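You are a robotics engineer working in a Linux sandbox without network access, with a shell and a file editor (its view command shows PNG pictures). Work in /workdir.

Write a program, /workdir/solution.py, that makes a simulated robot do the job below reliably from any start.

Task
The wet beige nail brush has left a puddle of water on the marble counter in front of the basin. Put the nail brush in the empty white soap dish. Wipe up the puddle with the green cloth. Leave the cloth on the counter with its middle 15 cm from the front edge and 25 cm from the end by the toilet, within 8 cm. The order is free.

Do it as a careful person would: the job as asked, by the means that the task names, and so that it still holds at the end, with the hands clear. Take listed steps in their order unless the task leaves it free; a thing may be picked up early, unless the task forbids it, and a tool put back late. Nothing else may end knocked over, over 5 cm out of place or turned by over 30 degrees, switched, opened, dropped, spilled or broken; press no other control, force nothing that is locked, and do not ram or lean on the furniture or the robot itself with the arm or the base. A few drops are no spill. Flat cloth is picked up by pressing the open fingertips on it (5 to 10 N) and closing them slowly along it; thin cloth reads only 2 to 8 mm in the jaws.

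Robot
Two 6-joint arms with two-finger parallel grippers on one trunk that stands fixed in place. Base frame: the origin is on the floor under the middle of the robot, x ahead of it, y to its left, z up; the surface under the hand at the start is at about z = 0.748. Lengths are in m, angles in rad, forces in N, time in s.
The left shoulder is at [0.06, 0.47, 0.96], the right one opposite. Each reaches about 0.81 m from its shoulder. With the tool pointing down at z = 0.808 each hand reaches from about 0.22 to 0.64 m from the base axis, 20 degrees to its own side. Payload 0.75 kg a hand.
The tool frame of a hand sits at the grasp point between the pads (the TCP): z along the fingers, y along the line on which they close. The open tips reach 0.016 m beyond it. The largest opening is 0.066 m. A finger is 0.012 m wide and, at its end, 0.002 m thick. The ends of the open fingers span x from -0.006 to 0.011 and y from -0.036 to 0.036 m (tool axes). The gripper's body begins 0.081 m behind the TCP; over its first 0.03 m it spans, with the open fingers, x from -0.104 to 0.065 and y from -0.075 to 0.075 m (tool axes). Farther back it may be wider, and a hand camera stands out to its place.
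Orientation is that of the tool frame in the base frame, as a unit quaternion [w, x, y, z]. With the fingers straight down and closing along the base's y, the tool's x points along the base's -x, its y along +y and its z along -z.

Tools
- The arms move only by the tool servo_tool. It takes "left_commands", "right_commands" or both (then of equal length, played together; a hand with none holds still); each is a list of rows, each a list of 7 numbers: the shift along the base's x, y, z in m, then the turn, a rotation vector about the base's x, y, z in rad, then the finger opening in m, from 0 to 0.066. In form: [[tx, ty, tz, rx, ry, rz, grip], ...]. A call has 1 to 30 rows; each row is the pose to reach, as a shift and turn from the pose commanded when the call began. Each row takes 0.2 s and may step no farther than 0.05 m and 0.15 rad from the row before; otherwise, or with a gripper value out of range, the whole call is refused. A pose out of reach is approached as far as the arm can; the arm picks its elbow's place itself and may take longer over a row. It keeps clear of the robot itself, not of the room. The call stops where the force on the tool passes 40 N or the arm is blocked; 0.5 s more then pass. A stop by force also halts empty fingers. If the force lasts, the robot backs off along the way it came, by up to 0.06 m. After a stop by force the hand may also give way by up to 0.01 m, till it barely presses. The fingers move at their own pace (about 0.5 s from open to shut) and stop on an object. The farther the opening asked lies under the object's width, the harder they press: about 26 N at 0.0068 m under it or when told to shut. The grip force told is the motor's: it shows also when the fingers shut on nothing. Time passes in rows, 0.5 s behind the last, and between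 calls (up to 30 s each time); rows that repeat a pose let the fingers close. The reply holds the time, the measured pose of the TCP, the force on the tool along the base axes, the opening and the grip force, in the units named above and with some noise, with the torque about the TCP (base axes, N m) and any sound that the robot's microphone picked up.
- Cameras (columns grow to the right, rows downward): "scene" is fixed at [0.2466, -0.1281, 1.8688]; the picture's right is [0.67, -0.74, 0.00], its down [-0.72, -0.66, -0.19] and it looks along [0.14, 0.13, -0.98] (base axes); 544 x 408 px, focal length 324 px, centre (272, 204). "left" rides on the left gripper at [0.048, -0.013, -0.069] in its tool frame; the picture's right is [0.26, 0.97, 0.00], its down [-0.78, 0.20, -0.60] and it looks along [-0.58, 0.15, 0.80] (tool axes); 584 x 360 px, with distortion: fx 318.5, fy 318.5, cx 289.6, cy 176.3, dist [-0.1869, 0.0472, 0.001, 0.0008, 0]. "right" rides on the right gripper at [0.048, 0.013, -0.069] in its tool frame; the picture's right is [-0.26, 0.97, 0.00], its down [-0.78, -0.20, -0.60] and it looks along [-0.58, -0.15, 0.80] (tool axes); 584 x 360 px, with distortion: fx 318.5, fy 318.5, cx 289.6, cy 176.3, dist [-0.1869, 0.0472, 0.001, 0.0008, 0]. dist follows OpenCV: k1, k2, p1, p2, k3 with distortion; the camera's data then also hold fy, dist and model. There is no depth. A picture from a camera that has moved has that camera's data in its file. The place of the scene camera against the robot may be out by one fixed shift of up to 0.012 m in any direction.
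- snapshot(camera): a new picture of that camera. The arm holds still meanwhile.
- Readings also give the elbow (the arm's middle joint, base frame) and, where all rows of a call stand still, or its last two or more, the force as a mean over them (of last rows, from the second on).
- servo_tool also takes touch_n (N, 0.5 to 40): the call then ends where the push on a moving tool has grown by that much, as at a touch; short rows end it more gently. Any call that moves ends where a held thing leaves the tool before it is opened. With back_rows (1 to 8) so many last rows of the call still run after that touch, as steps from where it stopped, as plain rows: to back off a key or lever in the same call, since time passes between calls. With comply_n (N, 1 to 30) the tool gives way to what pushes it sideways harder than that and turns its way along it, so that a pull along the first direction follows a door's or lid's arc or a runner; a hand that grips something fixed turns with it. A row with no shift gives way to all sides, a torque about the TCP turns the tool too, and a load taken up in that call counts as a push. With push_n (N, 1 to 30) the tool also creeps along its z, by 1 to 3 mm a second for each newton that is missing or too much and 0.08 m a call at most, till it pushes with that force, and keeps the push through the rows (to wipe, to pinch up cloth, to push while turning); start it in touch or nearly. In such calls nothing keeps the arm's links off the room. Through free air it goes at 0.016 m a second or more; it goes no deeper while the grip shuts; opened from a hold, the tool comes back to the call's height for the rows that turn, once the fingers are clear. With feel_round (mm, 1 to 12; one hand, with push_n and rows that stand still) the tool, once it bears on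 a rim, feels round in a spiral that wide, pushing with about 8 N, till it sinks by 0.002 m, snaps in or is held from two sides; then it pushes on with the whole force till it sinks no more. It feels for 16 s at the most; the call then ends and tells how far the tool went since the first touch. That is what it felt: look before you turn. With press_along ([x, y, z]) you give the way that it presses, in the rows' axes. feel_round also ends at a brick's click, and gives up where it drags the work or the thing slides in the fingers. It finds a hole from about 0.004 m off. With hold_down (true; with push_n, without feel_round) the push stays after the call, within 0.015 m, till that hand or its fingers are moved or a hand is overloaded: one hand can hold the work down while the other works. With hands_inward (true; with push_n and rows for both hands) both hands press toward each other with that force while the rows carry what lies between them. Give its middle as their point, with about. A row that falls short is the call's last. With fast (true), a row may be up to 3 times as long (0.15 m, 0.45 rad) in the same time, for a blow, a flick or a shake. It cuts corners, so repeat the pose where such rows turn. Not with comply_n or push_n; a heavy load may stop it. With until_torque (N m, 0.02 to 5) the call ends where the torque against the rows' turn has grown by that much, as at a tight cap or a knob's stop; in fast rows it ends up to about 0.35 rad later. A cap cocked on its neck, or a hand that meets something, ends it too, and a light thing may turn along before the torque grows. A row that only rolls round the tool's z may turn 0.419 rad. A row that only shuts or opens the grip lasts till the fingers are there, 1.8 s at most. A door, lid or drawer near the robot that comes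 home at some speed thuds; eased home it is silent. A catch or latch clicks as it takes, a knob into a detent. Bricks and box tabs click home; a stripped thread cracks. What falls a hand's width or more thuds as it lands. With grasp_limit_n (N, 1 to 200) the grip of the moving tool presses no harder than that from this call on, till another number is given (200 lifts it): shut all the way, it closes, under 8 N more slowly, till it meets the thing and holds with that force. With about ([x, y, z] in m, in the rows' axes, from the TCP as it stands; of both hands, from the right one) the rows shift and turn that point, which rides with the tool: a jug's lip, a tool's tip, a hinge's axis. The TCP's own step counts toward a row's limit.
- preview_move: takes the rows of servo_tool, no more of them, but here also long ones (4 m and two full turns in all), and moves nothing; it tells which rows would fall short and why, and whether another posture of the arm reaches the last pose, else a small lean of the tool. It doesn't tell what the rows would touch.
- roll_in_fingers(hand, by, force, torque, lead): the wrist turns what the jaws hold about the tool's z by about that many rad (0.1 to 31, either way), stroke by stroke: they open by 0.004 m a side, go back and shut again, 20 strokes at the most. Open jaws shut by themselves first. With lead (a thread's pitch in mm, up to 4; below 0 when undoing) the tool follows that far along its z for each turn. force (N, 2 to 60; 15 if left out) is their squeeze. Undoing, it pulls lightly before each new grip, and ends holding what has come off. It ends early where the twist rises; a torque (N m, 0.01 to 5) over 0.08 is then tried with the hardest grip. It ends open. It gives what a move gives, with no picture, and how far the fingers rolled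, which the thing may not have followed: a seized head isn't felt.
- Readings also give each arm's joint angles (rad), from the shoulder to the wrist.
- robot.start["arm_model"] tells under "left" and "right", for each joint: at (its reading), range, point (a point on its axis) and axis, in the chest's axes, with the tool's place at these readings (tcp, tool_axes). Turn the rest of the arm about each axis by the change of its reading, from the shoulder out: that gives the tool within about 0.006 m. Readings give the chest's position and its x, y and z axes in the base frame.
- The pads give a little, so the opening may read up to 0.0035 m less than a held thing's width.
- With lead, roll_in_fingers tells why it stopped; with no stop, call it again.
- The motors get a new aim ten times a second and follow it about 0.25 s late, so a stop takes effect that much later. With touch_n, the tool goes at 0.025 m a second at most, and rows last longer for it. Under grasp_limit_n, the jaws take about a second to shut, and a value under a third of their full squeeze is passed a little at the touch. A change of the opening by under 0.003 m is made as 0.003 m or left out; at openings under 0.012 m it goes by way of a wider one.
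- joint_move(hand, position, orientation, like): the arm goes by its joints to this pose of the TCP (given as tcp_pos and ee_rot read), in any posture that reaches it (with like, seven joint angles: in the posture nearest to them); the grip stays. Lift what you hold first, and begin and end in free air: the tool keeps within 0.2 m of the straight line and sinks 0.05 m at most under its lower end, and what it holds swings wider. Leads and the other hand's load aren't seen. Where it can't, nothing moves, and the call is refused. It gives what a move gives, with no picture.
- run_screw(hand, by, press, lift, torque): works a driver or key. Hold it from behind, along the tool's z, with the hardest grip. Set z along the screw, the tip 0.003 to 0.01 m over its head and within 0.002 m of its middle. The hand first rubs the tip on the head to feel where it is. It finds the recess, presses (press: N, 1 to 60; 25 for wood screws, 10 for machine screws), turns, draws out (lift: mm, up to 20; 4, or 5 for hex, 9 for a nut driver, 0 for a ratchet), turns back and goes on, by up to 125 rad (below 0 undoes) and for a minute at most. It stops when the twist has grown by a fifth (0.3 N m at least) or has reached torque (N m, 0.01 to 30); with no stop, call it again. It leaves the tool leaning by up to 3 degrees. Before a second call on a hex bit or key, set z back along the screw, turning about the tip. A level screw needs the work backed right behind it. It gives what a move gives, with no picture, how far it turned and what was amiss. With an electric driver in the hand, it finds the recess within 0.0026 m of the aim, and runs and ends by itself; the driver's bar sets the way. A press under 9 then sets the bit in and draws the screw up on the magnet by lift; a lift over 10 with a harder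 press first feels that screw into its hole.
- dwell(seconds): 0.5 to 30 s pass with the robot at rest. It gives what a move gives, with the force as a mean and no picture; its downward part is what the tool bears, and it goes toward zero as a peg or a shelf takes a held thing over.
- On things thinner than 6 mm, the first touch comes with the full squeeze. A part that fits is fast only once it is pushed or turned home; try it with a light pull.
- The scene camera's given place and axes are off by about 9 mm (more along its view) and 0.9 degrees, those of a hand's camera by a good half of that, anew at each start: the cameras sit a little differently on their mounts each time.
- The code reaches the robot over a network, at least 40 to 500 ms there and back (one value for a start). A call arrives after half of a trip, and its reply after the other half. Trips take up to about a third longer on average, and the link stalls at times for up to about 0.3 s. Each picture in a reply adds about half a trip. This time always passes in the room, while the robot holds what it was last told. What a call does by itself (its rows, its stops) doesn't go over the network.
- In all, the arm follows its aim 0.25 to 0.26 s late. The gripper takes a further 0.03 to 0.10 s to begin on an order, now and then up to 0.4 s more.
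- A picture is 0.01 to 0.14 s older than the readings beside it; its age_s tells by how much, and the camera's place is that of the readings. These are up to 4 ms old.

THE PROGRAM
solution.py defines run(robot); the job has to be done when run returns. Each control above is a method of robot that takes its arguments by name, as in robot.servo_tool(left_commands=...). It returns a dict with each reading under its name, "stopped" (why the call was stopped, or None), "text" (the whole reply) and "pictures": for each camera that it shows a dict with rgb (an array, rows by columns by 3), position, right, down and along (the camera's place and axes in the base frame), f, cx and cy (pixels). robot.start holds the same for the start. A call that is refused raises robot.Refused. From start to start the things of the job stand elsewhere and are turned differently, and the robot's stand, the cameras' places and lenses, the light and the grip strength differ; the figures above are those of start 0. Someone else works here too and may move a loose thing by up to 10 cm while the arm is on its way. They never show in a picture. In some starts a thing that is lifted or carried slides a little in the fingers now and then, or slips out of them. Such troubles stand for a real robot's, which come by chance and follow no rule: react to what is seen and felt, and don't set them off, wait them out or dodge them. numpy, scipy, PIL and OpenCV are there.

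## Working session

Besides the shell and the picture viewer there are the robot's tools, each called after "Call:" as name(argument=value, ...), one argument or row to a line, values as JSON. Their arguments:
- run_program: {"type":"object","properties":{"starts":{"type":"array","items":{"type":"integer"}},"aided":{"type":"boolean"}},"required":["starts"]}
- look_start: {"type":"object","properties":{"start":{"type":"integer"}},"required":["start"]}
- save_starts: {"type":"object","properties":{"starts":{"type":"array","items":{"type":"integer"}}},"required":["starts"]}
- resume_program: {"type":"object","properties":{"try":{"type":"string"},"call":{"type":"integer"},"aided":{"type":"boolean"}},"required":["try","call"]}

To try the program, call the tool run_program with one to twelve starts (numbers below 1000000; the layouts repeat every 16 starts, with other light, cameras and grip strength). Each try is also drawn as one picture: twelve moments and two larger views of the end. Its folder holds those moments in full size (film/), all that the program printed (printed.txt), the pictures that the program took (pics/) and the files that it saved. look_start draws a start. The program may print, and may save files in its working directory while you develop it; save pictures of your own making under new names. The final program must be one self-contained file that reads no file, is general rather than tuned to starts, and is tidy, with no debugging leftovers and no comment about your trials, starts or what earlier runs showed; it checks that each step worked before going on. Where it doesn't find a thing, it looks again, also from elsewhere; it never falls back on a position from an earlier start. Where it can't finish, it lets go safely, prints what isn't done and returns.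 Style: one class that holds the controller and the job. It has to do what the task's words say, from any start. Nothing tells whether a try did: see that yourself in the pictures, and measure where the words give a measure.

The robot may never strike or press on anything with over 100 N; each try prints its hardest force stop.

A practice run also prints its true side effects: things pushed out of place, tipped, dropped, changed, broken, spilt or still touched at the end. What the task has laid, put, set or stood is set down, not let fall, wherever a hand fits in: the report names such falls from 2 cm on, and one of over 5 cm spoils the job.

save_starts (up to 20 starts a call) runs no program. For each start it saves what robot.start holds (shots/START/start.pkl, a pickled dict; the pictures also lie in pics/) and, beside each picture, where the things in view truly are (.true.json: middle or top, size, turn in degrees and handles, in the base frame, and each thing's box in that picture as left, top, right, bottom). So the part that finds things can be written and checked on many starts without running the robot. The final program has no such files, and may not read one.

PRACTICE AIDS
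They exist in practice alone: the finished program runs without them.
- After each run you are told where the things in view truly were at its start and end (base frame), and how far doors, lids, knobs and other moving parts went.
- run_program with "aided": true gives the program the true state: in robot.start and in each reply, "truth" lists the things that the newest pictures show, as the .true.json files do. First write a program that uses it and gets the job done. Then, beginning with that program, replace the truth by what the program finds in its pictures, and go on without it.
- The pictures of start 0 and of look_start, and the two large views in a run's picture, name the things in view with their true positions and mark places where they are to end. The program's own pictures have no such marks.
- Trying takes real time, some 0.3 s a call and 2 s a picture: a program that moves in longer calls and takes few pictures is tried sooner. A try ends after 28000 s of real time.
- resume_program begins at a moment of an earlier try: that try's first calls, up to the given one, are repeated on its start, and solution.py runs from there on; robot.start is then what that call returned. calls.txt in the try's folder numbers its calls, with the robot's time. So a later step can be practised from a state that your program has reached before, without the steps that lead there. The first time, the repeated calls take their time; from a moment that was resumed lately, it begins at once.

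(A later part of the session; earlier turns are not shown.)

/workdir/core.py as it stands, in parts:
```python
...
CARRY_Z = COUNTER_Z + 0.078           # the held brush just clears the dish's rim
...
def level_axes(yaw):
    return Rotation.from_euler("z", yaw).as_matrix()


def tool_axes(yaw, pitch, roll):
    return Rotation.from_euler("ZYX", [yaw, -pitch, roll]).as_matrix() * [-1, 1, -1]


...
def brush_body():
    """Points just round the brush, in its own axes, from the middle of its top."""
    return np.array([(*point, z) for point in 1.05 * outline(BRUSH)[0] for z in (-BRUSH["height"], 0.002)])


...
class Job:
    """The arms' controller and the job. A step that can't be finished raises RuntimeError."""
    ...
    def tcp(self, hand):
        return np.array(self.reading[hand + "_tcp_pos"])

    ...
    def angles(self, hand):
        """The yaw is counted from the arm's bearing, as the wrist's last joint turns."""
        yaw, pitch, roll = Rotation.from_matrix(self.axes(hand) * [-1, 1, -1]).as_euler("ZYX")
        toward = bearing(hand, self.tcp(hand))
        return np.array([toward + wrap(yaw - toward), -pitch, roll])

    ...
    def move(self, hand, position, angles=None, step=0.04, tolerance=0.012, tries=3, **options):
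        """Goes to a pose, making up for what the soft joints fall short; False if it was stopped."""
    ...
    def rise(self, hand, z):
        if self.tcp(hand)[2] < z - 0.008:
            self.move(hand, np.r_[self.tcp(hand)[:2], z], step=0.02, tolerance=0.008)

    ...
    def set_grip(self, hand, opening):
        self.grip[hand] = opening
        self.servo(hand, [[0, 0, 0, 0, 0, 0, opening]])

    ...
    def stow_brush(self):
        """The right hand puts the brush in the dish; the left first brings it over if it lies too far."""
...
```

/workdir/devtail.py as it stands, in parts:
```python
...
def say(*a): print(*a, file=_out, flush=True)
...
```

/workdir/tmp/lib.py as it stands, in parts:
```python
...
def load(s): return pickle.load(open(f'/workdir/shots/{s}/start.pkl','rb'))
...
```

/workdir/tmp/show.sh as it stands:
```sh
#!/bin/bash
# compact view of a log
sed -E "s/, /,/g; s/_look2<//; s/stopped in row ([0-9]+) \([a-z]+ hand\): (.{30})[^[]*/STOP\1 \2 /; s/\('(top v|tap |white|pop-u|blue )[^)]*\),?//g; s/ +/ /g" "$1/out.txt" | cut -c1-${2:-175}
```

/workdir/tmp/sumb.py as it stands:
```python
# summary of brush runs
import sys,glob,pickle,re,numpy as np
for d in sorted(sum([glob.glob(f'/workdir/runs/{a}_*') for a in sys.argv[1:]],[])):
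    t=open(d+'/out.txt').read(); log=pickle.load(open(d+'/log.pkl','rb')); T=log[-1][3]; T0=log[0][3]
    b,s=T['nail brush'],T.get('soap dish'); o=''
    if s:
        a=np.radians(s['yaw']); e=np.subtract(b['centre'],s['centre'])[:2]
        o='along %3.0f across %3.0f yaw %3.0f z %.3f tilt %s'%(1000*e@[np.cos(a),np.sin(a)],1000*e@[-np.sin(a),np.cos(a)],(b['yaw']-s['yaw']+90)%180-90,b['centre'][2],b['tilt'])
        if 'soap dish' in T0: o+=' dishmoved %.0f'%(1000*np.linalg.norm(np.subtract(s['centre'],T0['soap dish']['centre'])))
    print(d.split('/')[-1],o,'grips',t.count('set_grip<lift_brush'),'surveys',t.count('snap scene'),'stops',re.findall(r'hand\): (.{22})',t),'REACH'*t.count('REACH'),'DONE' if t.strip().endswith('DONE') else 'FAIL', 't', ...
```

```bash
cd /workdir/tmp && python sumb.py 019; ./show.sh ../runs/019_start125 200 | sed -E "s/\('green[^)]*\),?//" | sed -n '16,112p'; ./show.sh ../runs/019_start109 200 | grep inhand
```

```text
019_start109 along  10 across  -1 yaw   1 z 0.774 tilt 0 dishmoved 1 grips 1 surveys 2 stops []  DONE t 56.5
019_start125 along   1 across -12 yaw   7 z 0.774 tilt 0 dishmoved 1 grips 3 surveys 5 stops ['the held thing left th']  DONE t 96.2
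 12 snap right #4 [take_brush<stow_brush] [('nail ',[0.245,-0.24,0.765],-51.0,0),('soap ',[0.276,-0.432,0.76],-145.0,0)]
 brush [0.245,-0.244] -52 shown 0.42 sight 0.53
 13 17.9 r n2 d[-0.003,-0.071,0.002] -> [0.2786,-0.2893,0.8911] [127,0,0] F[10.0,10.0,-3.0] gap 0.0660 [move<travel<take_brush] 1s
 14 snap right #5 [take_brush<stow_brush] [('nail ',[0.245,-0.24,0.765],-51.0,0),('soap ',[0.276,-0.432,0.76],-145.0,0)]
 brush [0.247,-0.248] -52 shown 0.76 sight 1.00
 15 19.9 r n5 d[-0.027,0.035,-0.073] -> [0.2543,-0.2564,0.8261] [127,0,-1] F[3.0,1.0,7.0] gap 0.0660 [move<travel<take_brush] 1s
 16 20.7 r n1 d[-0.002,0.002,-0.008] -> [0.2495,-0.258,0.8156] [127,0,0] F[-8.0,-10.0,2.0] gap 0.0660 [move<travel<take_brush] 1s
 17 snap right #6 [take_brush<stow_brush] [('nail ',[0.245,-0.24,0.765],-51.0,0),('soap ',[0.276,-0.432,0.76],-145.0,0)]
 brush [0.246,-0.245] -52 shown 0.72 sight 0.92
 18 23.2 r n5 d[0.0,0.0,-0.038] -> [0.2521,-0.2533,0.7799] [127,0,0] F[3.0,2.0,7.0] gap 0.0660 [move<take_brush<stow_brush] 2s
 19 24.0 r n1 d[-0.003,-0.005,-0.002] -> [0.2493,-0.2567,0.7779] [127,0,0] F[0.0,3.0,6.0] gap 0.0660 [move<take_brush<stow_brush] 1s
 20 snap right #7 [take_brush<stow_brush] [('nail ',[0.245,-0.24,0.765],-51.0,0),('soap ',[0.276,-0.432,0.76],-145.0,0)]
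 brush [0.247,-0.245] -52 shown 0.68 sight 0.89
 21 25.9 r n1 d[0.0,0.0,0.0] -> [0.249,-0.2576,0.7777] [127,0,0] F[2.0,2.0,9.0] gap 0.0355 inhand [17.0,-2.0,-13.0] tilt 0 [set_grip<lift_brush<take_brush] 2s
 22 27.1 r n3 d[0.0,0.0,0.048] -> [0.2426,-0.2641,0.814] [127,0,3] F[-0.0,-2.0,-12.0] gap 0.0355 inhand [16.0,-2.0,-13.0] tilt 2 [move<rise<lift_brush] 2s
 23 27.9 r n1 d[0.006,0.007,0.012] -> [0.248,-0.2578,0.8261] [127,0,0] F[-1.0,0.0,-11.0] gap 0.0355 inhand [16.0,-1.0,-12.0] tilt 0 [move<rise<lift_brush] 1s
 24 snap right #8 [side_view<put_in_dish<stow_brush] [('nail ',[0.239,-0.244,0.814],-55.0,0),('soap ',[0.276,-0.432,0.76],-145.0,0)]
 25 31.3 r n12 d[0.033,-0.158,-0.008] -> [0.2847,-0.4087,0.8245] [35,-1,-1] F[12.0,6.0,-7.0] gap 0.0354 inhand [14.0,-1.0,-12.0] tilt 2 [move<carry<put_in_dish] 3s
 26 snap right #9 [sits_level<put_in_dish<stow_brush] [('nail ',[0.297,-0.401,0.812],-146.0,2),('soap ',[0.276,-0.432,0.76],-145.0,0),]
 27 snap right #10 [dish_from_beside<put_in_dish<stow_brush] [('nail ',[0.297,-0.401,0.812],-146.0,2),('soap ',[0.276,-0.432,0.76],-145.0,0),]
 dish [0.29,-0.423] 32 shown 0.19 sight 0.19
 28 32.5 r n1 d[-0.004,-0.02,0.001] -> [0.2801,-0.4284,0.8258] [32,0,0] F[12.0,4.0,-7.0] gap 0.0354 inhand [14.0,-0.0,-13.0] tilt 0 [move<carry<hover] 1s
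 29 33.5 r n2 d[-0.004,-0.001,-0.016] -> [0.2806,-0.4297,0.8169] [32,1,0] F[2.0,2.0,8.0] gap 0.0354 inhand [15.0,-0.0,-12.0] tilt 2 [move<hover<put_in_dish] 1s
 30 34.3 r n1 d[-0.004,-0.0,-0.007] -> [0.2761,-0.4311,0.8094] [32,0,0] F[0.0,0.0,8.0] gap 0.0354 inhand [15.0,-1.0,-12.0] tilt 1 [move<hover<put_in_dish] 1s
 31 snap right #11 [dish_below<put_in_dish<stow_brush] [('nail ',[0.289,-0.423,0.796],-149.0,1),('soap ',[0.276,-0.432,0.76],-145.0,0),]
 dish [0.282,-0.427] 36 shown 0.21 sight 0.22
 32 37.2 r n10 d[0.0,0.0,0.0] -> [0.2775,-0.4306,0.7957] [32,0,0] F[3.0,-0.0,11.0] gap 0.0352 inhand [15.0,-0.0,-11.0] tilt 6 [press_down<set_down<put_in_dish] 4s
 33 39.8 r n10 d[0.0,0.0,0.0] -> [0.2772,-0.431,0.7895] [32,0,0] F[-1.0,-0.0,20.0] gap 0.0351 inhand [15.0,1.0,-8.0] tilt 12 [press_down<set_down<put_in_dish] 4s
 34 42.4 r n10 d[0.0,0.0,0.0] -> [0.2771,-0.431,0.7894] [32,0,0] F[-1.0,-2.0,13.0] gap 0.0350 inhand [15.0,1.0,-8.0] tilt 12 [press_down<set_down<put_in_dish] 3s
 35 44.3 r n1 d[0.0,0.0,0.0] -> [0.277,-0.4308,0.7893] [32,0,0] F[1.0,0.0,2.0] gap 0.0530 [set_grip<let_go<set_down] 2s
 36 45.5 r n3 d[0.0,0.0,0.04] -> [0.2691,-0.4321,0.8199] [32,-1,0] F[0.0,-0.0,-12.0] gap 0.0530 [move<rise<let_go] 1s
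 37 46.3 r n1 d[0.008,0.001,0.009] -> [0.2761,-0.4307,0.8298] [32,0,0] F[-1.0,-2.0,-13.0] gap 0.0530 [move<rise<let_go] 1s
 38 47.8 r n1 d[0.0,0.0,0.0] -> [0.2763,-0.4306,0.8301] [32,0,0] F[3.0,2.0,1.0] gap 0.0660 [set_grip<let_go<set_down] 1s
 39 48.8 r n2 d[0.0,0.0,0.028] -> [0.2771,-0.4295,0.857] [32,0,0] F[0.0,-1.0,-12.0] gap 0.0660 [move<rise<travel] 1s
 40 49.8 r n2 d[-0.047,-0.028,0.024] -> [0.2374,-0.457,0.8874] [36,1,0] F[12.0,3.0,-3.0] gap 0.0660 [move<travel<look_at] 1s
 41 snap right #12 [look_at<settle_brush<stow_brush] [('nail ',[0.289,-0.422,0.78],-147.0,12),('soap ',[0.277,-0.432,0.76],-144.0,0),]
 brush [0.282,-0.428] 29 shown 0.79 sight 1.00
 dish [0.273,-0.434] 34 shown 0.70 sight 0.78
 dish [0.282,-0.428] 29 shown 0.79 sight 1.00
 dish [0.286,-0.426] 29 shown 0.78 sight 1.00
 dish [0.289,-0.424] 29 shown 0.89 sight 1.00
 dish [0.289,-0.424] 29 shown 0.86 sight 1.00
 lies_in -> 0.0
 42 51.1 r n1 d[0.001,0.004,0.015] -> [0.2327,-0.4547,0.8982] [29,0,0] F[3.0,-2.0,-12.0] gap 0.0660 [move<travel<take_brush] 1s
 43 snap right #13 [take_brush<settle_brush<stow_brush] [('nail ',[0.289,-0.422,0.78],-147.0,12),('soap ',[0.277,-0.432,0.76],-144.0,0)]
 brush [0.282,-0.428] 29 shown 0.81 sight 1.00
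 44 53.1 r n5 d[0.049,0.027,-0.079] -> [0.2828,-0.4283,0.8244] [30,0,0] F[-10.0,-4.0,4.0] gap 0.0660 [move<travel<take_brush] 1s
 45 53.9 r n1 d[-0.001,0.0,0.008] -> [0.2793,-0.4284,0.8255] [30,-1,0] F[-1.0,1.0,-12.0] gap 0.0660 [move<travel<take_brush] 1s
 46 54.7 r n1 d[0.003,0.0,0.007] -> [0.2809,-0.4277,0.8305] [30,0,0] F[0.0,2.0,-13.0] gap 0.0660 [move<travel<take_brush] 1s
 47 56.9 r n5 d[0.0,0.0,-0.038] -> [0.2901,-0.426,0.8011] [30,1,0] F[2.0,-0.0,8.0] gap 0.0660 [move<take_brush<settle_brush] 2s
 48 58.0 r n2 d[-0.009,-0.002,-0.009] -> [0.2815,-0.4277,0.792] [30,0,0] F[2.0,-0.0,8.0] gap 0.0660 [move<take_brush<settle_brush] 1s
 49 59.6 r n1 d[0.0,0.0,0.0] -> [0.2805,-0.4275,0.7911] [30,0,0] F[5.0,-1.0,6.0] gap 0.0350 inhand [10.0,0.0,-11.0] tilt 12 [set_grip<lift_brush<take_brush] 2s
 50 60.6 r n2 d[0.0,0.0,0.035] -> [0.2716,-0.4286,0.8179] [30,-1,0] F[-1.0,-2.0,-12.0] gap 0.0361 inhand [4.0,2.0,-37.0] tilt 2 [move<rise<lift_brush] 1s
 51 61.8 r n1 d[0.009,0.001,0.008] -> [0.2737,-0.4285,0.8211] [30,-1,0] F[0.0,0.0,1.0] gap 0.0000 STOP1 the held thing left the tool; [move<rise<lift_brush] 1s
 52 62.8 r n1 d[0.0,0.0,0.0] -> [0.2737,-0.4284,0.8211] [30,-1,0] F[1.0,0.0,2.0] gap 0.0400 inhand [1.0,3.0,-47.0] tilt 0 [set_grip<let_go<lift_brush] 1s
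 53 64.0 r n3 d[0.0,0.0,0.04] -> [0.2694,-0.429,0.8548] [30,-2,1] F[1.0,0.0,-11.0] gap 0.0400 inhand [5.0,2.0,-81.0] tilt 0 [move<rise<let_go] 1s
 54 65.5 r n1 d[0.0,0.0,0.0] -> [0.2695,-0.429,0.8552] [30,-2,1] F[2.0,2.0,0.0] gap 0.0660 [set_grip<let_go<lift_brush] 1s
 55 67.5 r n7 d[0.03,-0.211,0.148] -> [0.3054,-0.6365,1.0053] [0,1,0] F[-9.0,8.0,-5.0] gap 0.0660 [move<travel<park] 1s
 56 snap scene #14 [search<find<stow_brush] [('nail ',[0.273,-0.425,0.774],-132.0,0),('soap ',[0.277,-0.432,0.76],-144.0,0),]
 dish [0.27,-0.428] 38 shown 0.94 sight 1.00
 57 snap scene #15 [search<find<stow_brush] [('nail ',[0.273,-0.425,0.774],-132.0,0),('soap ',[0.277,-0.432,0.76],-144.0,0),]
 brush [0.268,-0.424] 51 shown 0.77 sight 1.00
 58 70.3 r n7 d[-0.069,0.173,-0.11] -> [0.2361,-0.4679,0.9001] [50,0,0] F[13.0,-0.0,-1.0] gap 0.0660 [move<travel<take_brush] 2s
 59 snap right #16 [take_brush<stow_brush] [('nail ',[0.273,-0.425,0.774],-132.0,0),('soap ',[0.277,-0.432,0.76],-144.0,0),]
 brush [0.268,-0.43] 47 shown 0.92 sight 1.00
 60 72.4 r n5 d[0.032,0.038,-0.068] -> [0.2674,-0.4285,0.8334] [47,0,-1] F[-6.0,-2.0,6.0] gap 0.0660 [move<travel<take_brush] 1s
 61 74.7 r n6 d[0.0,0.0,-0.041] -> [0.271,-0.4273,0.7929] [47,0,-1] F[3.0,2.0,8.0] gap 0.0660 [move<take_brush<stow_brush] 2s
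 62 75.5 r n1 d[-0.004,-0.001,-0.001] -> [0.2684,-0.428,0.7915] [47,1,-1] F[2.0,2.0,6.0] gap 0.0660 [move<take_brush<stow_brush] 1s
 63 76.6 r n1 d[0.0,0.0,0.0] -> [0.2672,-0.4285,0.791] [47,0,-1] F[4.0,-0.0,6.0] gap 0.0352 inhand [7.0,-0.0,-16.0] tilt 1 [set_grip<lift_brush<take_brush] 1s
 64 77.6 r n2 d[0.0,0.0,0.035] -> [0.2583,-0.4308,0.8172] [47,0,0] F[-1.0,1.0,-12.0] gap 0.0352 inhand [5.0,-0.0,-16.0] tilt 2 [move<rise<lift_brush] 1s
 65 78.4 r n1 d[0.009,0.002,0.009] -> [0.2673,-0.4289,0.8261] [47,0,0] F[1.0,-1.0,-11.0] gap 0.0352 inhand [6.0,-1.0,-16.0] tilt 0 [move<rise<lift_brush] 1s
 66 snap right #17 [side_view<put_in_dish<stow_brush] [('nail ',[0.272,-0.425,0.81],-133.0,0),('soap ',[0.277,-0.431,0.76],-144.0,0),]
 67 79.6 r n2 d[0.023,0.021,-0.0] -> [0.2943,-0.4085,0.8317] [38,1,-1] F[-10.0,-4.0,1.0] gap 0.0352 inhand [6.0,-0.0,-16.0] tilt 1 [move<carry<put_in_dish] 1s
 68 snap right #18 [sits_level<put_in_dish<stow_brush] [('nail ',[0.3,-0.404,0.816],-142.0,1),('soap ',[0.277,-0.431,0.76],-144.0,0),]
 69 snap right #19 [dish_from_beside<put_in_dish<stow_brush] [('nail ',[0.3,-0.404,0.816],-142.0,1),('soap ',[0.277,-0.431,0.76],-144.0,0),]
 dish [0.267,-0.44] 36 shown 0.08 sight 0.08
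 70 snap scene #20 [dish_from_beside<put_in_dish<stow_brush] [('nail ',[0.3,-0.404,0.816],-142.0,1),('soap ',[0.277,-0.431,0.76],-144.0,0),]
 dish [0.267,-0.426] 43 shown 0.74 sight 1.00
 71 81.5 r n2 d[-0.027,-0.017,-0.006] -> [0.2704,-0.4234,0.8242] [42,0,0] F[12.0,4.0,-8.0] gap 0.0352 inhand [6.0,0.0,-16.0] tilt 2 [move<carry<hover] 1s
 72 82.5 r n2 d[-0.007,-0.003,-0.015] -> [0.2662,-0.4252,0.8144] [43,0,0] F[2.0,1.0,8.0] gap 0.0352 inhand [6.0,-0.0,-16.0] tilt 0 [move<hover<put_in_dish] 1s
 73 83.3 r n1 d[-0.003,-0.001,-0.005] -> [0.2634,-0.426,0.8086] [43,0,0] F[-1.0,1.0,6.0] gap 0.0352 inhand [6.0,-0.0,-17.0] tilt 1 [move<hover<put_in_dish] 1s
 74 snap right #21 [dish_below<put_in_dish<stow_brush] [('nail ',[0.267,-0.422,0.791],-137.0,1),('soap ',[0.277,-0.431,0.76],-144.0,0),]
 dish [0.275,-0.431] 38 shown 0.22 sight 0.22
 75 86.2 r n10 d[0.0,0.0,0.0] -> [0.2638,-0.4259,0.7941] [43,0,0] F[3.0,1.0,8.0] gap 0.0352 inhand [6.0,-0.0,-16.0] tilt 1 [press_down<set_down<put_in_dish] 3s
 76 88.8 r n10 d[0.0,0.0,0.0] -> [0.2641,-0.4265,0.7908] [43,0,0] F[0.0,0.0,18.0] gap 0.0351 inhand [7.0,-0.0,-16.0] tilt 0 [press_down<set_down<put_in_dish] 3s
 77 90.7 r n1 d[0.0,0.0,0.0] -> [0.2641,-0.4264,0.7907] [42,0,0] F[1.0,1.0,-0.0] gap 0.0531 [set_grip<let_go<set_down] 2s
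 78 91.9 r n3 d[0.0,0.0,0.04] -> [0.255,-0.4288,0.8207] [43,-1,0] F[-0.0,-1.0,-13.0] gap 0.0531 [move<rise<let_go] 1s
 79 92.7 r n1 d[0.009,0.002,0.01] -> [0.2648,-0.4263,0.8304] [43,0,0] F[-0.0,2.0,-13.0] gap 0.0531 [move<rise<let_go] 1s
 80 94.2 r n1 d[0.0,0.0,0.0] -> [0.2651,-0.4261,0.8308] [43,0,0] F[0.0,0.0,2.0] gap 0.0660 [set_grip<let_go<set_down] 1s
 81 95.2 r n2 d[0.0,0.0,0.027] -> [0.2647,-0.4264,0.8579] [43,0,0] F[2.0,-1.0,-11.0] gap 0.0660 [move<rise<travel] 1s
 82 96.2 r n2 d[-0.033,-0.032,0.03] -> [0.2385,-0.4562,0.8917] [38,0,0] F[12.0,2.0,-4.0] gap 0.0660 [move<travel<look_at] 1s
 83 snap right #22 [look_at<settle_brush<stow_brush] [('nail ',[0.269,-0.422,0.774],-137.0,0),('soap ',[0.277,-0.431,0.76],-144.0,0),]
 brush [0.265,-0.425] 41 shown 0.92 sight 1.00
 dish [0.273,-0.433] 34 shown 0.74 sight 0.81
 dish [0.265,-0.425] 41 shown 0.92 sight 1.00
 dish [0.264,-0.425] 41 shown 0.89 sight 1.00
 dish [0.26,-0.429] 41 shown 0.72 sight 0.92
 12 23.4 r n1 d[0.0,0.0,0.0] -> [0.2489,-0.18,0.7754] [129,0,0] F[1.0,3.0,4.0] gap 0.0352 inhand [24.0,-1.0,-10.0] tilt 0 [set_grip<lift_brush<take_brush] 2s
 13 25.0 r n3 d[0.0,0.0,0.051] -> [0.244,-0.1867,0.8123] [129,0,2] F[-2.0,0.0,-11.0] gap 0.0352 inhand [23.0,-1.0,-10.0] tilt 2 [move<rise<lift_brush] 2s
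 14 26.1 r n1 d[0.005,0.007,0.014] -> [0.2494,-0.1804,0.8258] [128,0,0] F[1.0,-1.0,-11.0] gap 0.0352 inhand [23.0,-1.0,-10.0] tilt 0 [move<rise<lift_brush] 1s
 16 30.4 r n13 d[0.005,-0.15,-0.012] -> [0.2573,-0.3229,0.8242] [32,0,-2] F[10.0,10.0,-7.0] gap 0.0352 inhand [20.0,1.0,-10.0] tilt 2 [move<carry<put_in_dish] 4s
 19 33.8 r n5 d[-0.002,-0.124,-0.001] -> [0.2559,-0.4447,0.8255] [35,0,0] F[14.0,3.0,-7.0] gap 0.0348 inhand [20.0,0.0,-13.0] tilt 6 [move<carry<hover] 2s
 20 35.1 r n2 d[-0.004,-0.003,-0.018] -> [0.255,-0.4492,0.8131] [35,1,0] F[2.0,2.0,8.0] gap 0.0348 inhand [20.0,1.0,-13.0] tilt 5 [move<hover<put_in_dish] 1s
 21 36.5 r n1 d[-0.003,0.001,-0.006] -> [0.2506,-0.4485,0.8059] [34,0,0] F[-1.0,-2.0,7.0] gap 0.0348 inhand [20.0,0.0,-14.0] tilt 7 [move<hover<put_in_dish] 1s
 23 40.1 r n10 d[0.0,0.0,0.0] -> [0.2519,-0.4479,0.7931] [35,0,0] F[1.0,-0.0,8.0] gap 0.0348 inhand [20.0,0.0,-14.0] tilt 6 [press_down<set_down<put_in_dish] 4s
 24 43.1 r n10 d[0.0,0.0,0.0] -> [0.252,-0.448,0.7877] [35,0,0] F[1.0,-1.0,12.0] gap 0.0348 inhand [20.0,1.0,-12.0] tilt 2 [press_down<set_down<put_in_dish] 4s
 25 46.1 r n10 d[0.0,0.0,0.0] -> [0.2518,-0.4478,0.7855] [35,0,0] F[0.0,-0.0,14.0] gap 0.0348 inhand [20.0,0.0,-10.0] tilt 0 [press_down<set_down<put_in_dish] 4s
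```

```bash
cd /workdir && cat > main_tip.py <<'E'
_bf = brush_fills
def brush_fills(*a):
    r = _bf(*a); say('      brush_fills ->', r); return r
class Tip(Job):
    first = True
    def lift_brush(self, hand, top):
        if self.first:
            self.first = False
            yaw = self.angles(hand)[0]
            slide = ((self.tcp(hand) - top) @ level_axes(yaw))[0]
            self.move(hand, self.tcp(hand) + level_axes(yaw) @ [-0.03 - slide, 0, 0.008], step=0.008, tolerance=0.002)
        return Job.lift_brush(self, hand, top)
def MAIN(p):
    j = Tip(p); j.stow_brush(); say('DONE')
E
cat core.py devtail.py main_tip.py > solution.py
```

```text
(no output)
```

Call:
run_program(
  starts=[116,119,111,110],
  aided=true,
)

```text
start 116: the program ran to its end; ended at 40 s after 32 calls; force stops 0; side effects: none; picture: runs/020_start116/film.png
truly, at the start (base frame, m): nail brush middle [0.34, -0.067, 0.765], turned 111.0 degrees; soap dish top [0.391, -0.265, 0.758], turned 115.0 degrees; green cloth middle [0.638, 0.372, 0.76], its own corners [[0.647, 0.46, 0.752], [0.696, 0.417, 0.754], [0.662, 0.467, 0.752], [0.618, 0.401, 0.757]], 21% lying open; counter front strip top [0.285, -0.2, 0.748], turned -90.0 degrees; soap dish middle [0.391, -0.265, 0.76], turned 115.0 degrees; white tray middle [0.73, 0.4, 0.756], turned -88.0 degrees
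truly, at the end (base frame, m): nail brush middle [0.391, -0.263, 0.774], turned 112.0 degrees; soap dish top [0.391, -0.265, 0.758], turned 115.0 degrees; green cloth middle [0.638, 0.372, 0.76], its own corners [[0.647, 0.46, 0.752], [0.696, 0.417, 0.754], [0.662, 0.467, 0.752], [0.618, 0.401, 0.757]], 21% lying open; counter front strip top [0.285, -0.2, 0.748], turned -90.0 degrees; soap dish middle [0.391, -0.265, 0.76], turned 115.0 degrees; soap pump bottle pump middle [0.847, -0.36, 0.906], slid to -0.0 (shut 0.0, open 0.013)
truly, parts that move: pop-up drain stopper slides from 0 (shut) to 10 (open) mm: -0 at the start, -0 to -0 on the way, -0 at the end; soap pump bottle pump slides from 0 (shut) to 13 (open) mm: -0 at the start, -0 to -0 on the way, -0 at the end

start 119: the program ran to its end; ended at 52 s after 32 calls; force stops 0; side effects: none; picture: runs/020_start119/film.png
truly, at the start (base frame, m): nail brush middle [0.374, -0.097, 0.765], turned -129.0 degrees; soap dish top [0.376, -0.289, 0.758], turned 80.0 degrees; green cloth middle [0.638, 0.372, 0.76], its own corners [[0.647, 0.46, 0.752], [0.696, 0.417, 0.754], [0.662, 0.467, 0.752], [0.618, 0.401, 0.757]], 21% lying open; counter front strip top [0.285, -0.2, 0.748], turned -90.0 degrees; soap dish middle [0.376, -0.289, 0.76], turned 80.0 degrees
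truly, at the end (base frame, m): nail brush middle [0.373, -0.293, 0.774], turned -96.0 degrees; soap dish top [0.376, -0.289, 0.758], turned 80.0 degrees; green cloth middle [0.638, 0.372, 0.76], its own corners [[0.647, 0.46, 0.752], [0.696, 0.417, 0.754], [0.662, 0.467, 0.752], [0.618, 0.401, 0.757]], 21% lying open; counter front strip top [0.285, -0.2, 0.748], turned -90.0 degrees; soap dish middle [0.376, -0.289, 0.76], turned 80.0 degrees
truly, parts that move: pop-up drain stopper slides from 0 (shut) to 10 (open) mm: -0 at the start, -0 to -0 on the way, -0 at the end

start 111: the program ran to its end; ended at 55 s after 35 calls; force stops 0; side effects: none; picture: runs/020_start111/film.png
truly, at the start (base frame, m): nail brush middle [0.33, -0.093, 0.765], turned 13.0 degrees; soap dish top [0.369, -0.226, 0.758], turned 22.0 degrees; green cloth middle [0.638, 0.372, 0.76], its own corners [[0.647, 0.46, 0.752], [0.696, 0.417, 0.754], [0.662, 0.467, 0.752], [0.618, 0.401, 0.757]], 21% lying open; counter front strip top [0.285, -0.2, 0.748], turned -90.0 degrees; soap dish middle [0.369, -0.226, 0.76], turned 22.0 degrees; white tray middle [0.73, 0.4, 0.756], turned -88.0 degrees; tap lever middle [0.798, 0.197, 0.844], turned to -0.0 degrees (shut 0.0, open 40.0); tap temperature dial middle [0.817, 0.196, 0.836], turned to 0.0 degrees (shut 0.0, open 90.0)
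truly, at the end (base frame, m): nail brush middle [0.381, -0.223, 0.774], turned 24.0 degrees; soap dish top [0.369, -0.226, 0.758], turned 22.0 degrees; green cloth middle [0.638, 0.372, 0.76], its own corners [[0.647, 0.46, 0.752], [0.696, 0.417, 0.754], [0.662, 0.467, 0.752], [0.618, 0.401, 0.757]], 21% lying open; counter front strip top [0.285, -0.2, 0.748], turned -90.0 degrees; soap dish middle [0.369, -0.226, 0.76], turned 22.0 degrees
truly, parts that move: tap lever turns from 0 (shut) to 40 (open) degrees: -0 at the start, -0 to -0 on the way, -0 at the end; tap temperature dial turns from 0 (shut) to 90 (open) degrees: 0 at the start, 0 to 0 on the way, 0 at the end; pop-up drain stopper slides from 0 (shut) to 10 (open) mm: -0 at the start, -0 to -0 on the way, -0 at the end

start 110: the program ran to its end; ended at 41 s after 33 calls; force stops 0; side effects: none; picture: runs/020_start110/film.png
truly, at the start (base frame, m): nail brush middle [0.346, 0.073, 0.765], turned -129.0 degrees; soap dish top [0.424, -0.157, 0.758], turned -155.0 degrees; green cloth middle [0.638, 0.422, 0.76], its own corners [[0.647, 0.51, 0.752], [0.696, 0.467, 0.754], [0.662, 0.517, 0.752], [0.618, 0.451, 0.757]], 21% lying open; counter front strip top [0.285, -0.15, 0.748], turned -90.0 degrees; soap dish middle [0.424, -0.157, 0.76], turned -155.0 degrees; white tray middle [0.73, 0.45, 0.756], turned -88.0 degrees
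truly, at the end (base frame, m): nail brush middle [0.42, -0.16, 0.774], turned -158.0 degrees; soap dish top [0.428, -0.155, 0.758], turned -156.0 degrees; green cloth middle [0.638, 0.422, 0.76], its own corners [[0.647, 0.51, 0.752], [0.696, 0.467, 0.754], [0.662, 0.517, 0.752], [0.618, 0.451, 0.757]], 21% lying open; counter front strip top [0.285, -0.15, 0.748], turned -90.0 degrees; soap dish middle [0.428, -0.155, 0.76], turned -156.0 degrees
truly, parts that move: pop-up drain stopper slides from 0 (shut) to 10 (open) mm: -0 at the start, -0 to -0 on the way, -0 at the end
```

```bash
cd /workdir/tmp && for s in 116 119 111 110; do echo $s; ./show.sh ../runs/020_start$s 200 | grep -E "inhand|fills" | sed -E 's/.*(inhand.*)\] [0-9]+s/\1/' | head -8; done
```

```text
116
inhand [37.0,-2.0,-20.0] tilt 0 [set_grip<lift_brush<lift_brush
inhand [37.0,-2.0,-21.0] tilt 0 [move<rise<lift_brush
inhand [35.0,-3.0,-22.0] tilt 1 [move<carry<put_in_dish
 brush_fills -> True
inhand [35.0,-3.0,-22.0] tilt 0 [move<carry<hover
inhand [35.0,-3.0,-23.0] tilt 1 [move<hover<put_in_dish
inhand [36.0,-3.0,-21.0] tilt 0 [press_down<set_down<put_in_dish
inhand [36.0,-3.0,-21.0] tilt 0 [press_down<set_down<put_in_dish
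119
inhand [32.0,2.0,-19.0] tilt 0 [set_grip<lift_brush<lift_brush
inhand [31.0,2.0,-20.0] tilt 1 [move<rise<lift_brush
inhand [31.0,3.0,-18.0] tilt 2 [move<carry<put_in_dish
inhand [31.0,2.0,-19.0] tilt 1 [move<carry<put_in_dish
 brush_fills -> True
inhand [31.0,1.0,-18.0] tilt 1 [move<carry<hover
inhand [31.0,3.0,-20.0] tilt 1 [move<hover<put_in_dish
inhand [32.0,2.0,-18.0] tilt 0 [press_down<set_down<put_in_dish
111
inhand [32.0,3.0,-21.0] tilt 0 [set_grip<lift_brush<lift_brush
inhand [32.0,4.0,-21.0] tilt 0 [move<rise<lift_brush
inhand [32.0,3.0,-20.0] tilt 1 [move<carry<put_in_dish
 brush_fills -> True
inhand [34.0,2.0,-21.0] tilt 1 [move<carry<hover
inhand [34.0,1.0,-19.0] tilt 2 [move<hover<put_in_dish
inhand [34.0,1.0,-20.0] tilt 2 [move<hover<put_in_dish
inhand [34.0,1.0,-20.0] tilt 1 [move<hover<put_in_dish
110
inhand [27.0,-0.0,-19.0] tilt 0 [set_grip<lift_brush<lift_brush
inhand [26.0,-0.0,-21.0] tilt 4 [move<rise<lift_brush
inhand [27.0,-1.0,-22.0] tilt 7 [move<carry<put_in_dish
 brush_fills -> True
inhand [27.0,-1.0,-23.0] tilt 7 [move<carry<hover
inhand [28.0,-1.0,-21.0] tilt 6 [move<hover<put_in_dish
inhand [27.0,-1.0,-22.0] tilt 7 [move<hover<put_in_dish
inhand [28.0,-1.0,-19.0] tilt 0 [press_down<set_down<put_in_dish
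```

```bash
cd /workdir && cat > main_tip.py <<'E'
_bf = brush_fills
def brush_fills(*a):
    r = _bf(*a); say('      brush_fills ->', r); return r
class Tip(Job):
    first = True
    def lift_brush(self, hand, top):
        if not self.first:
            return Job.lift_brush(self, hand, top)
        self.first = False
        yaw = self.angles(hand)[0]
        slide = ((self.tcp(hand) - top) @ level_axes(yaw))[0]
        self.move(hand, self.tcp(hand) + level_axes(yaw) @ [-0.022 - slide, 0, 0.002], (yaw, 0.6, 0), step=0.008, tolerance=0.003)
        self.set_grip(hand, 0.0)
        self.load[hand] = (brush_body() - [-0.02, 0, 0]) @ tool_axes(0, 0, 0)
        self.rise(hand, CARRY_Z + 0.005)
        self.move(hand, self.tcp(hand), (yaw, 0, 0))
        return dict(top=top, pitch=0, slide=-0.02, above=0, carry_z=CARRY_Z)
def MAIN(p):
    j = Tip(p); j.stow_brush(); say('DONE')
E
cat core.py devtail.py main_tip.py > solution.py
```

```text
(no output)
```

Call:
run_program(
  starts=[116,119,111,110],
  aided=true,
)

```text
start 116: the program ran to its end; ended at 88 s after 68 calls; force stops 0; side effects: none; picture: runs/021_start116/film.png
truly, at the start (base frame, m): nail brush middle [0.34, -0.067, 0.765], turned 111.0 degrees; soap dish top [0.391, -0.265, 0.758], turned 115.0 degrees; green cloth middle [0.638, 0.372, 0.76], its own corners [[0.647, 0.46, 0.752], [0.696, 0.417, 0.754], [0.662, 0.467, 0.752], [0.618, 0.401, 0.757]], 21% lying open; counter front strip top [0.285, -0.2, 0.748], turned -90.0 degrees; soap dish middle [0.391, -0.265, 0.76], turned 115.0 degrees; white tray middle [0.73, 0.4, 0.756], turned -88.0 degrees
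truly, at the end (base frame, m): nail brush middle [0.389, -0.269, 0.774], turned -66.0 degrees; soap dish top [0.391, -0.265, 0.758], turned 115.0 degrees; green cloth middle [0.638, 0.372, 0.76], its own corners [[0.647, 0.46, 0.752], [0.696, 0.417, 0.754], [0.662, 0.467, 0.752], [0.618, 0.401, 0.757]], 21% lying open; counter front strip top [0.285, -0.2, 0.748], turned -90.0 degrees; soap dish middle [0.391, -0.265, 0.76], turned 115.0 degrees
truly, parts that move: pop-up drain stopper slides from 0 (shut) to 10 (open) mm: -0 at the start, -0 to -0 on the way, -0 at the end; soap pump bottle pump slides from 0 (shut) to 13 (open) mm: -0 at the start, -0 to -0 on the way, -0 at the end

start 119: the program ran to its end; ended at 120 s after 73 calls; force stops 0; side effects: none; picture: runs/021_start119/film.png
truly, at the start (base frame, m): nail brush middle [0.374, -0.097, 0.765], turned -129.0 degrees; soap dish top [0.376, -0.289, 0.758], turned 80.0 degrees; green cloth middle [0.638, 0.372, 0.76], its own corners [[0.647, 0.46, 0.752], [0.696, 0.417, 0.754], [0.662, 0.467, 0.752], [0.618, 0.401, 0.757]], 21% lying open; counter front strip top [0.285, -0.2, 0.748], turned -90.0 degrees; soap dish middle [0.376, -0.289, 0.76], turned 80.0 degrees
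truly, at the end (base frame, m): nail brush middle [0.374, -0.297, 0.774], turned -102.0 degrees; soap dish top [0.376, -0.289, 0.758], turned 80.0 degrees; green cloth middle [0.638, 0.372, 0.76], its own corners [[0.647, 0.46, 0.752], [0.696, 0.417, 0.754], [0.662, 0.467, 0.752], [0.618, 0.401, 0.757]], 21% lying open; counter front strip top [0.285, -0.2, 0.748], turned -90.0 degrees; soap dish middle [0.376, -0.289, 0.76], turned 80.0 degrees
truly, parts that move: pop-up drain stopper slides from 0 (shut) to 10 (open) mm: -0 at the start, -0 to -0 on the way, -0 at the end

start 111: the program ran to its end; ended at 112 s after 67 calls; force stops 0; side effects: none; picture: runs/021_start111/film.png
truly, at the start (base frame, m): nail brush middle [0.33, -0.093, 0.765], turned 13.0 degrees; soap dish top [0.369, -0.226, 0.758], turned 22.0 degrees; green cloth middle [0.638, 0.372, 0.76], its own corners [[0.647, 0.46, 0.752], [0.696, 0.417, 0.754], [0.662, 0.467, 0.752], [0.618, 0.401, 0.757]], 21% lying open; counter front strip top [0.285, -0.2, 0.748], turned -90.0 degrees; soap dish middle [0.369, -0.226, 0.76], turned 22.0 degrees; white tray middle [0.73, 0.4, 0.756], turned -88.0 degrees; tap lever middle [0.798, 0.197, 0.844], turned to -0.0 degrees (shut 0.0, open 40.0); tap temperature dial middle [0.817, 0.196, 0.836], turned to 0.0 degrees (shut 0.0, open 90.0)
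truly, at the end (base frame, m): nail brush middle [0.38, -0.223, 0.774], turned 22.0 degrees; soap dish top [0.369, -0.226, 0.758], turned 22.0 degrees; green cloth middle [0.638, 0.372, 0.76], its own corners [[0.647, 0.46, 0.752], [0.696, 0.417, 0.754], [0.662, 0.467, 0.752], [0.618, 0.401, 0.757]], 21% lying open; counter front strip top [0.285, -0.2, 0.748], turned -90.0 degrees; soap dish middle [0.369, -0.226, 0.76], turned 22.0 degrees
truly, parts that move: tap lever turns from 0 (shut) to 40 (open) degrees: -0 at the start, -0 to -0 on the way, -0 at the end; tap temperature dial turns from 0 (shut) to 90 (open) degrees: 0 at the start, 0 to 0 on the way, 0 at the end; pop-up drain stopper slides from 0 (shut) to 10 (open) mm: -0 at the start, -0 to -0 on the way, -0 at the end

start 110: the program ran to its end; ended at 92 s after 71 calls; force stops 0; side effects: none; picture: runs/021_start110/film.png
truly, at the start (base frame, m): nail brush middle [0.346, 0.073, 0.765], turned -129.0 degrees; soap dish top [0.424, -0.157, 0.758], turned -155.0 degrees; green cloth middle [0.638, 0.422, 0.76], its own corners [[0.647, 0.51, 0.752], [0.696, 0.467, 0.754], [0.662, 0.517, 0.752], [0.618, 0.451, 0.757]], 21% lying open; counter front strip top [0.285, -0.15, 0.748], turned -90.0 degrees; soap dish middle [0.424, -0.157, 0.76], turned -155.0 degrees; white tray middle [0.73, 0.45, 0.756], turned -88.0 degrees
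truly, at the end (base frame, m): nail brush middle [0.421, -0.16, 0.774], turned -159.0 degrees; soap dish top [0.424, -0.157, 0.758], turned -155.0 degrees; green cloth middle [0.638, 0.422, 0.76], its own corners [[0.647, 0.51, 0.752], [0.696, 0.467, 0.754], [0.662, 0.517, 0.752], [0.618, 0.451, 0.757]], 21% lying open; counter front strip top [0.285, -0.15, 0.748], turned -90.0 degrees; soap dish middle [0.424, -0.157, 0.76], turned -155.0 degrees
truly, parts that move: pop-up drain stopper slides from 0 (shut) to 10 (open) mm: -0 at the start, -0 to -0 on the way, -0 at the end
```

```bash
cd /workdir/tmp && python sumb.py 021; for s in 116 111; do echo $s; ./show.sh ../runs/021_start$s 200 | grep -E "inhand|fills" | sed -E 's/.*-> (\[[^]]*\]).*(inhand.*)\] [0-9]+s/\1 \2/' | sed -n 3,16p; done; grep -c "fills -> False" ../runs/021*/out.txt
```

```text
021_start110 along   4 across   1 yaw  -4 z 0.774 tilt 0 dishmoved 0 grips 2 surveys 4 stops []  DONE t 91.8
021_start111 along  11 across  -1 yaw   0 z 0.774 tilt 0 dishmoved 0 grips 2 surveys 4 stops []  DONE t 111.1
021_start116 along  -3 across   4 yaw  -1 z 0.774 tilt 0 dishmoved 0 grips 2 surveys 4 stops []  DONE t 88.0
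021_start119 along  -8 across   1 yaw  -2 z 0.774 tilt 0 dishmoved 0 grips 2 surveys 4 stops [] REACHREACHREACHREACHREACHREACHREACH DONE t 119.4
116
[0.3533,-0.0943,0.8446] inhand [20.0,-3.0,-23.0] tilt 33 [move<lift_brush<take_brush
[0.3498,-0.096,0.8296] inhand [19.0,-1.0,-24.0] tilt 35 [move<lift_brush<take_brush
[0.3073,-0.3022,0.8191] inhand [17.0,-1.0,-25.0] tilt 34 [move<carry<put_in_dish
 brush_fills -> False
[0.3052,-0.3046,0.8631] inhand [16.0,-2.0,-25.0] tilt 34 [move<rise<carry
[0.2543,0.0171,0.8723] inhand [14.0,2.0,-22.0] tilt 37 [move<carry<hover
[0.2508,0.0215,0.857] inhand [14.0,4.0,-23.0] tilt 38 [move<carry<hover
[0.2492,0.0195,0.8098] inhand [13.0,6.0,-23.0] tilt 37 [move<hover<lay_brush
[0.2464,0.0186,0.8] inhand [16.0,5.0,-19.0] tilt 26 [move<hover<lay_brush
[0.247,0.0139,0.791] inhand [18.0,5.0,-15.0] tilt 17 [move<hover<lay_brush
[0.2499,0.0137,0.7915] inhand [18.0,4.0,-14.0] tilt 17 [move<hover<lay_brush
[0.252,0.0176,0.7741] inhand [19.0,5.0,-8.0] tilt 2 [press_down<set_down<lay_brush
[0.252,0.0179,0.7719] inhand [19.0,5.0,-7.0] tilt 0 [press_down<set_down<lay_brush
[0.2597,0.0147,0.776] inhand [11.0,5.0,-11.0] tilt 0 [set_grip<lift_brush<lift_brush
111
[0.3088,-0.1018,0.8424] inhand [18.0,4.0,-26.0] tilt 31 [move<lift_brush<take_brush
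[0.3097,-0.1059,0.8299] inhand [17.0,3.0,-28.0] tilt 33 [move<lift_brush<take_brush
[0.3145,-0.1354,0.8131] inhand [18.0,4.0,-27.0] tilt 33 [move<carry<put_in_dish
[0.3173,-0.1343,0.8237] inhand [18.0,3.0,-27.0] tilt 32 [move<carry<put_in_dish
 brush_fills -> False
[0.3165,-0.1379,0.8629] inhand [18.0,4.0,-27.0] tilt 33 [move<rise<carry
[0.2531,0.0215,0.8724] inhand [16.0,4.0,-26.0] tilt 31 [move<carry<hover
[0.246,0.0225,0.8066] inhand [17.0,3.0,-25.0] tilt 26 [move<hover<lay_brush
[0.2487,0.0169,0.7942] inhand [19.0,2.0,-19.0] tilt 14 [move<hover<lay_brush
[0.2487,0.0158,0.7791] inhand [21.0,2.0,-13.0] tilt 2 [press_down<set_down<lay_brush
[0.2487,0.0159,0.7775] inhand [21.0,2.0,-12.0] tilt 1 [press_down<set_down<lay_brush
[0.2751,0.0127,0.7771] inhand [-5.0,5.0,-12.0] tilt 0 [set_grip<lift_brush<lift_brush
[0.2716,0.0038,0.7986] inhand [-5.0,5.0,-13.0] tilt 3 [move<rise<lift_brush
[0.276,0.0147,0.8237] inhand [-5.0,5.0,-12.0] tilt 0 [move<rise<lift_brush
../runs/021_start110/out.txt:1
../runs/021_start111/out.txt:1
../runs/021_start116/out.txt:1
../runs/021_start119/out.txt:1
```

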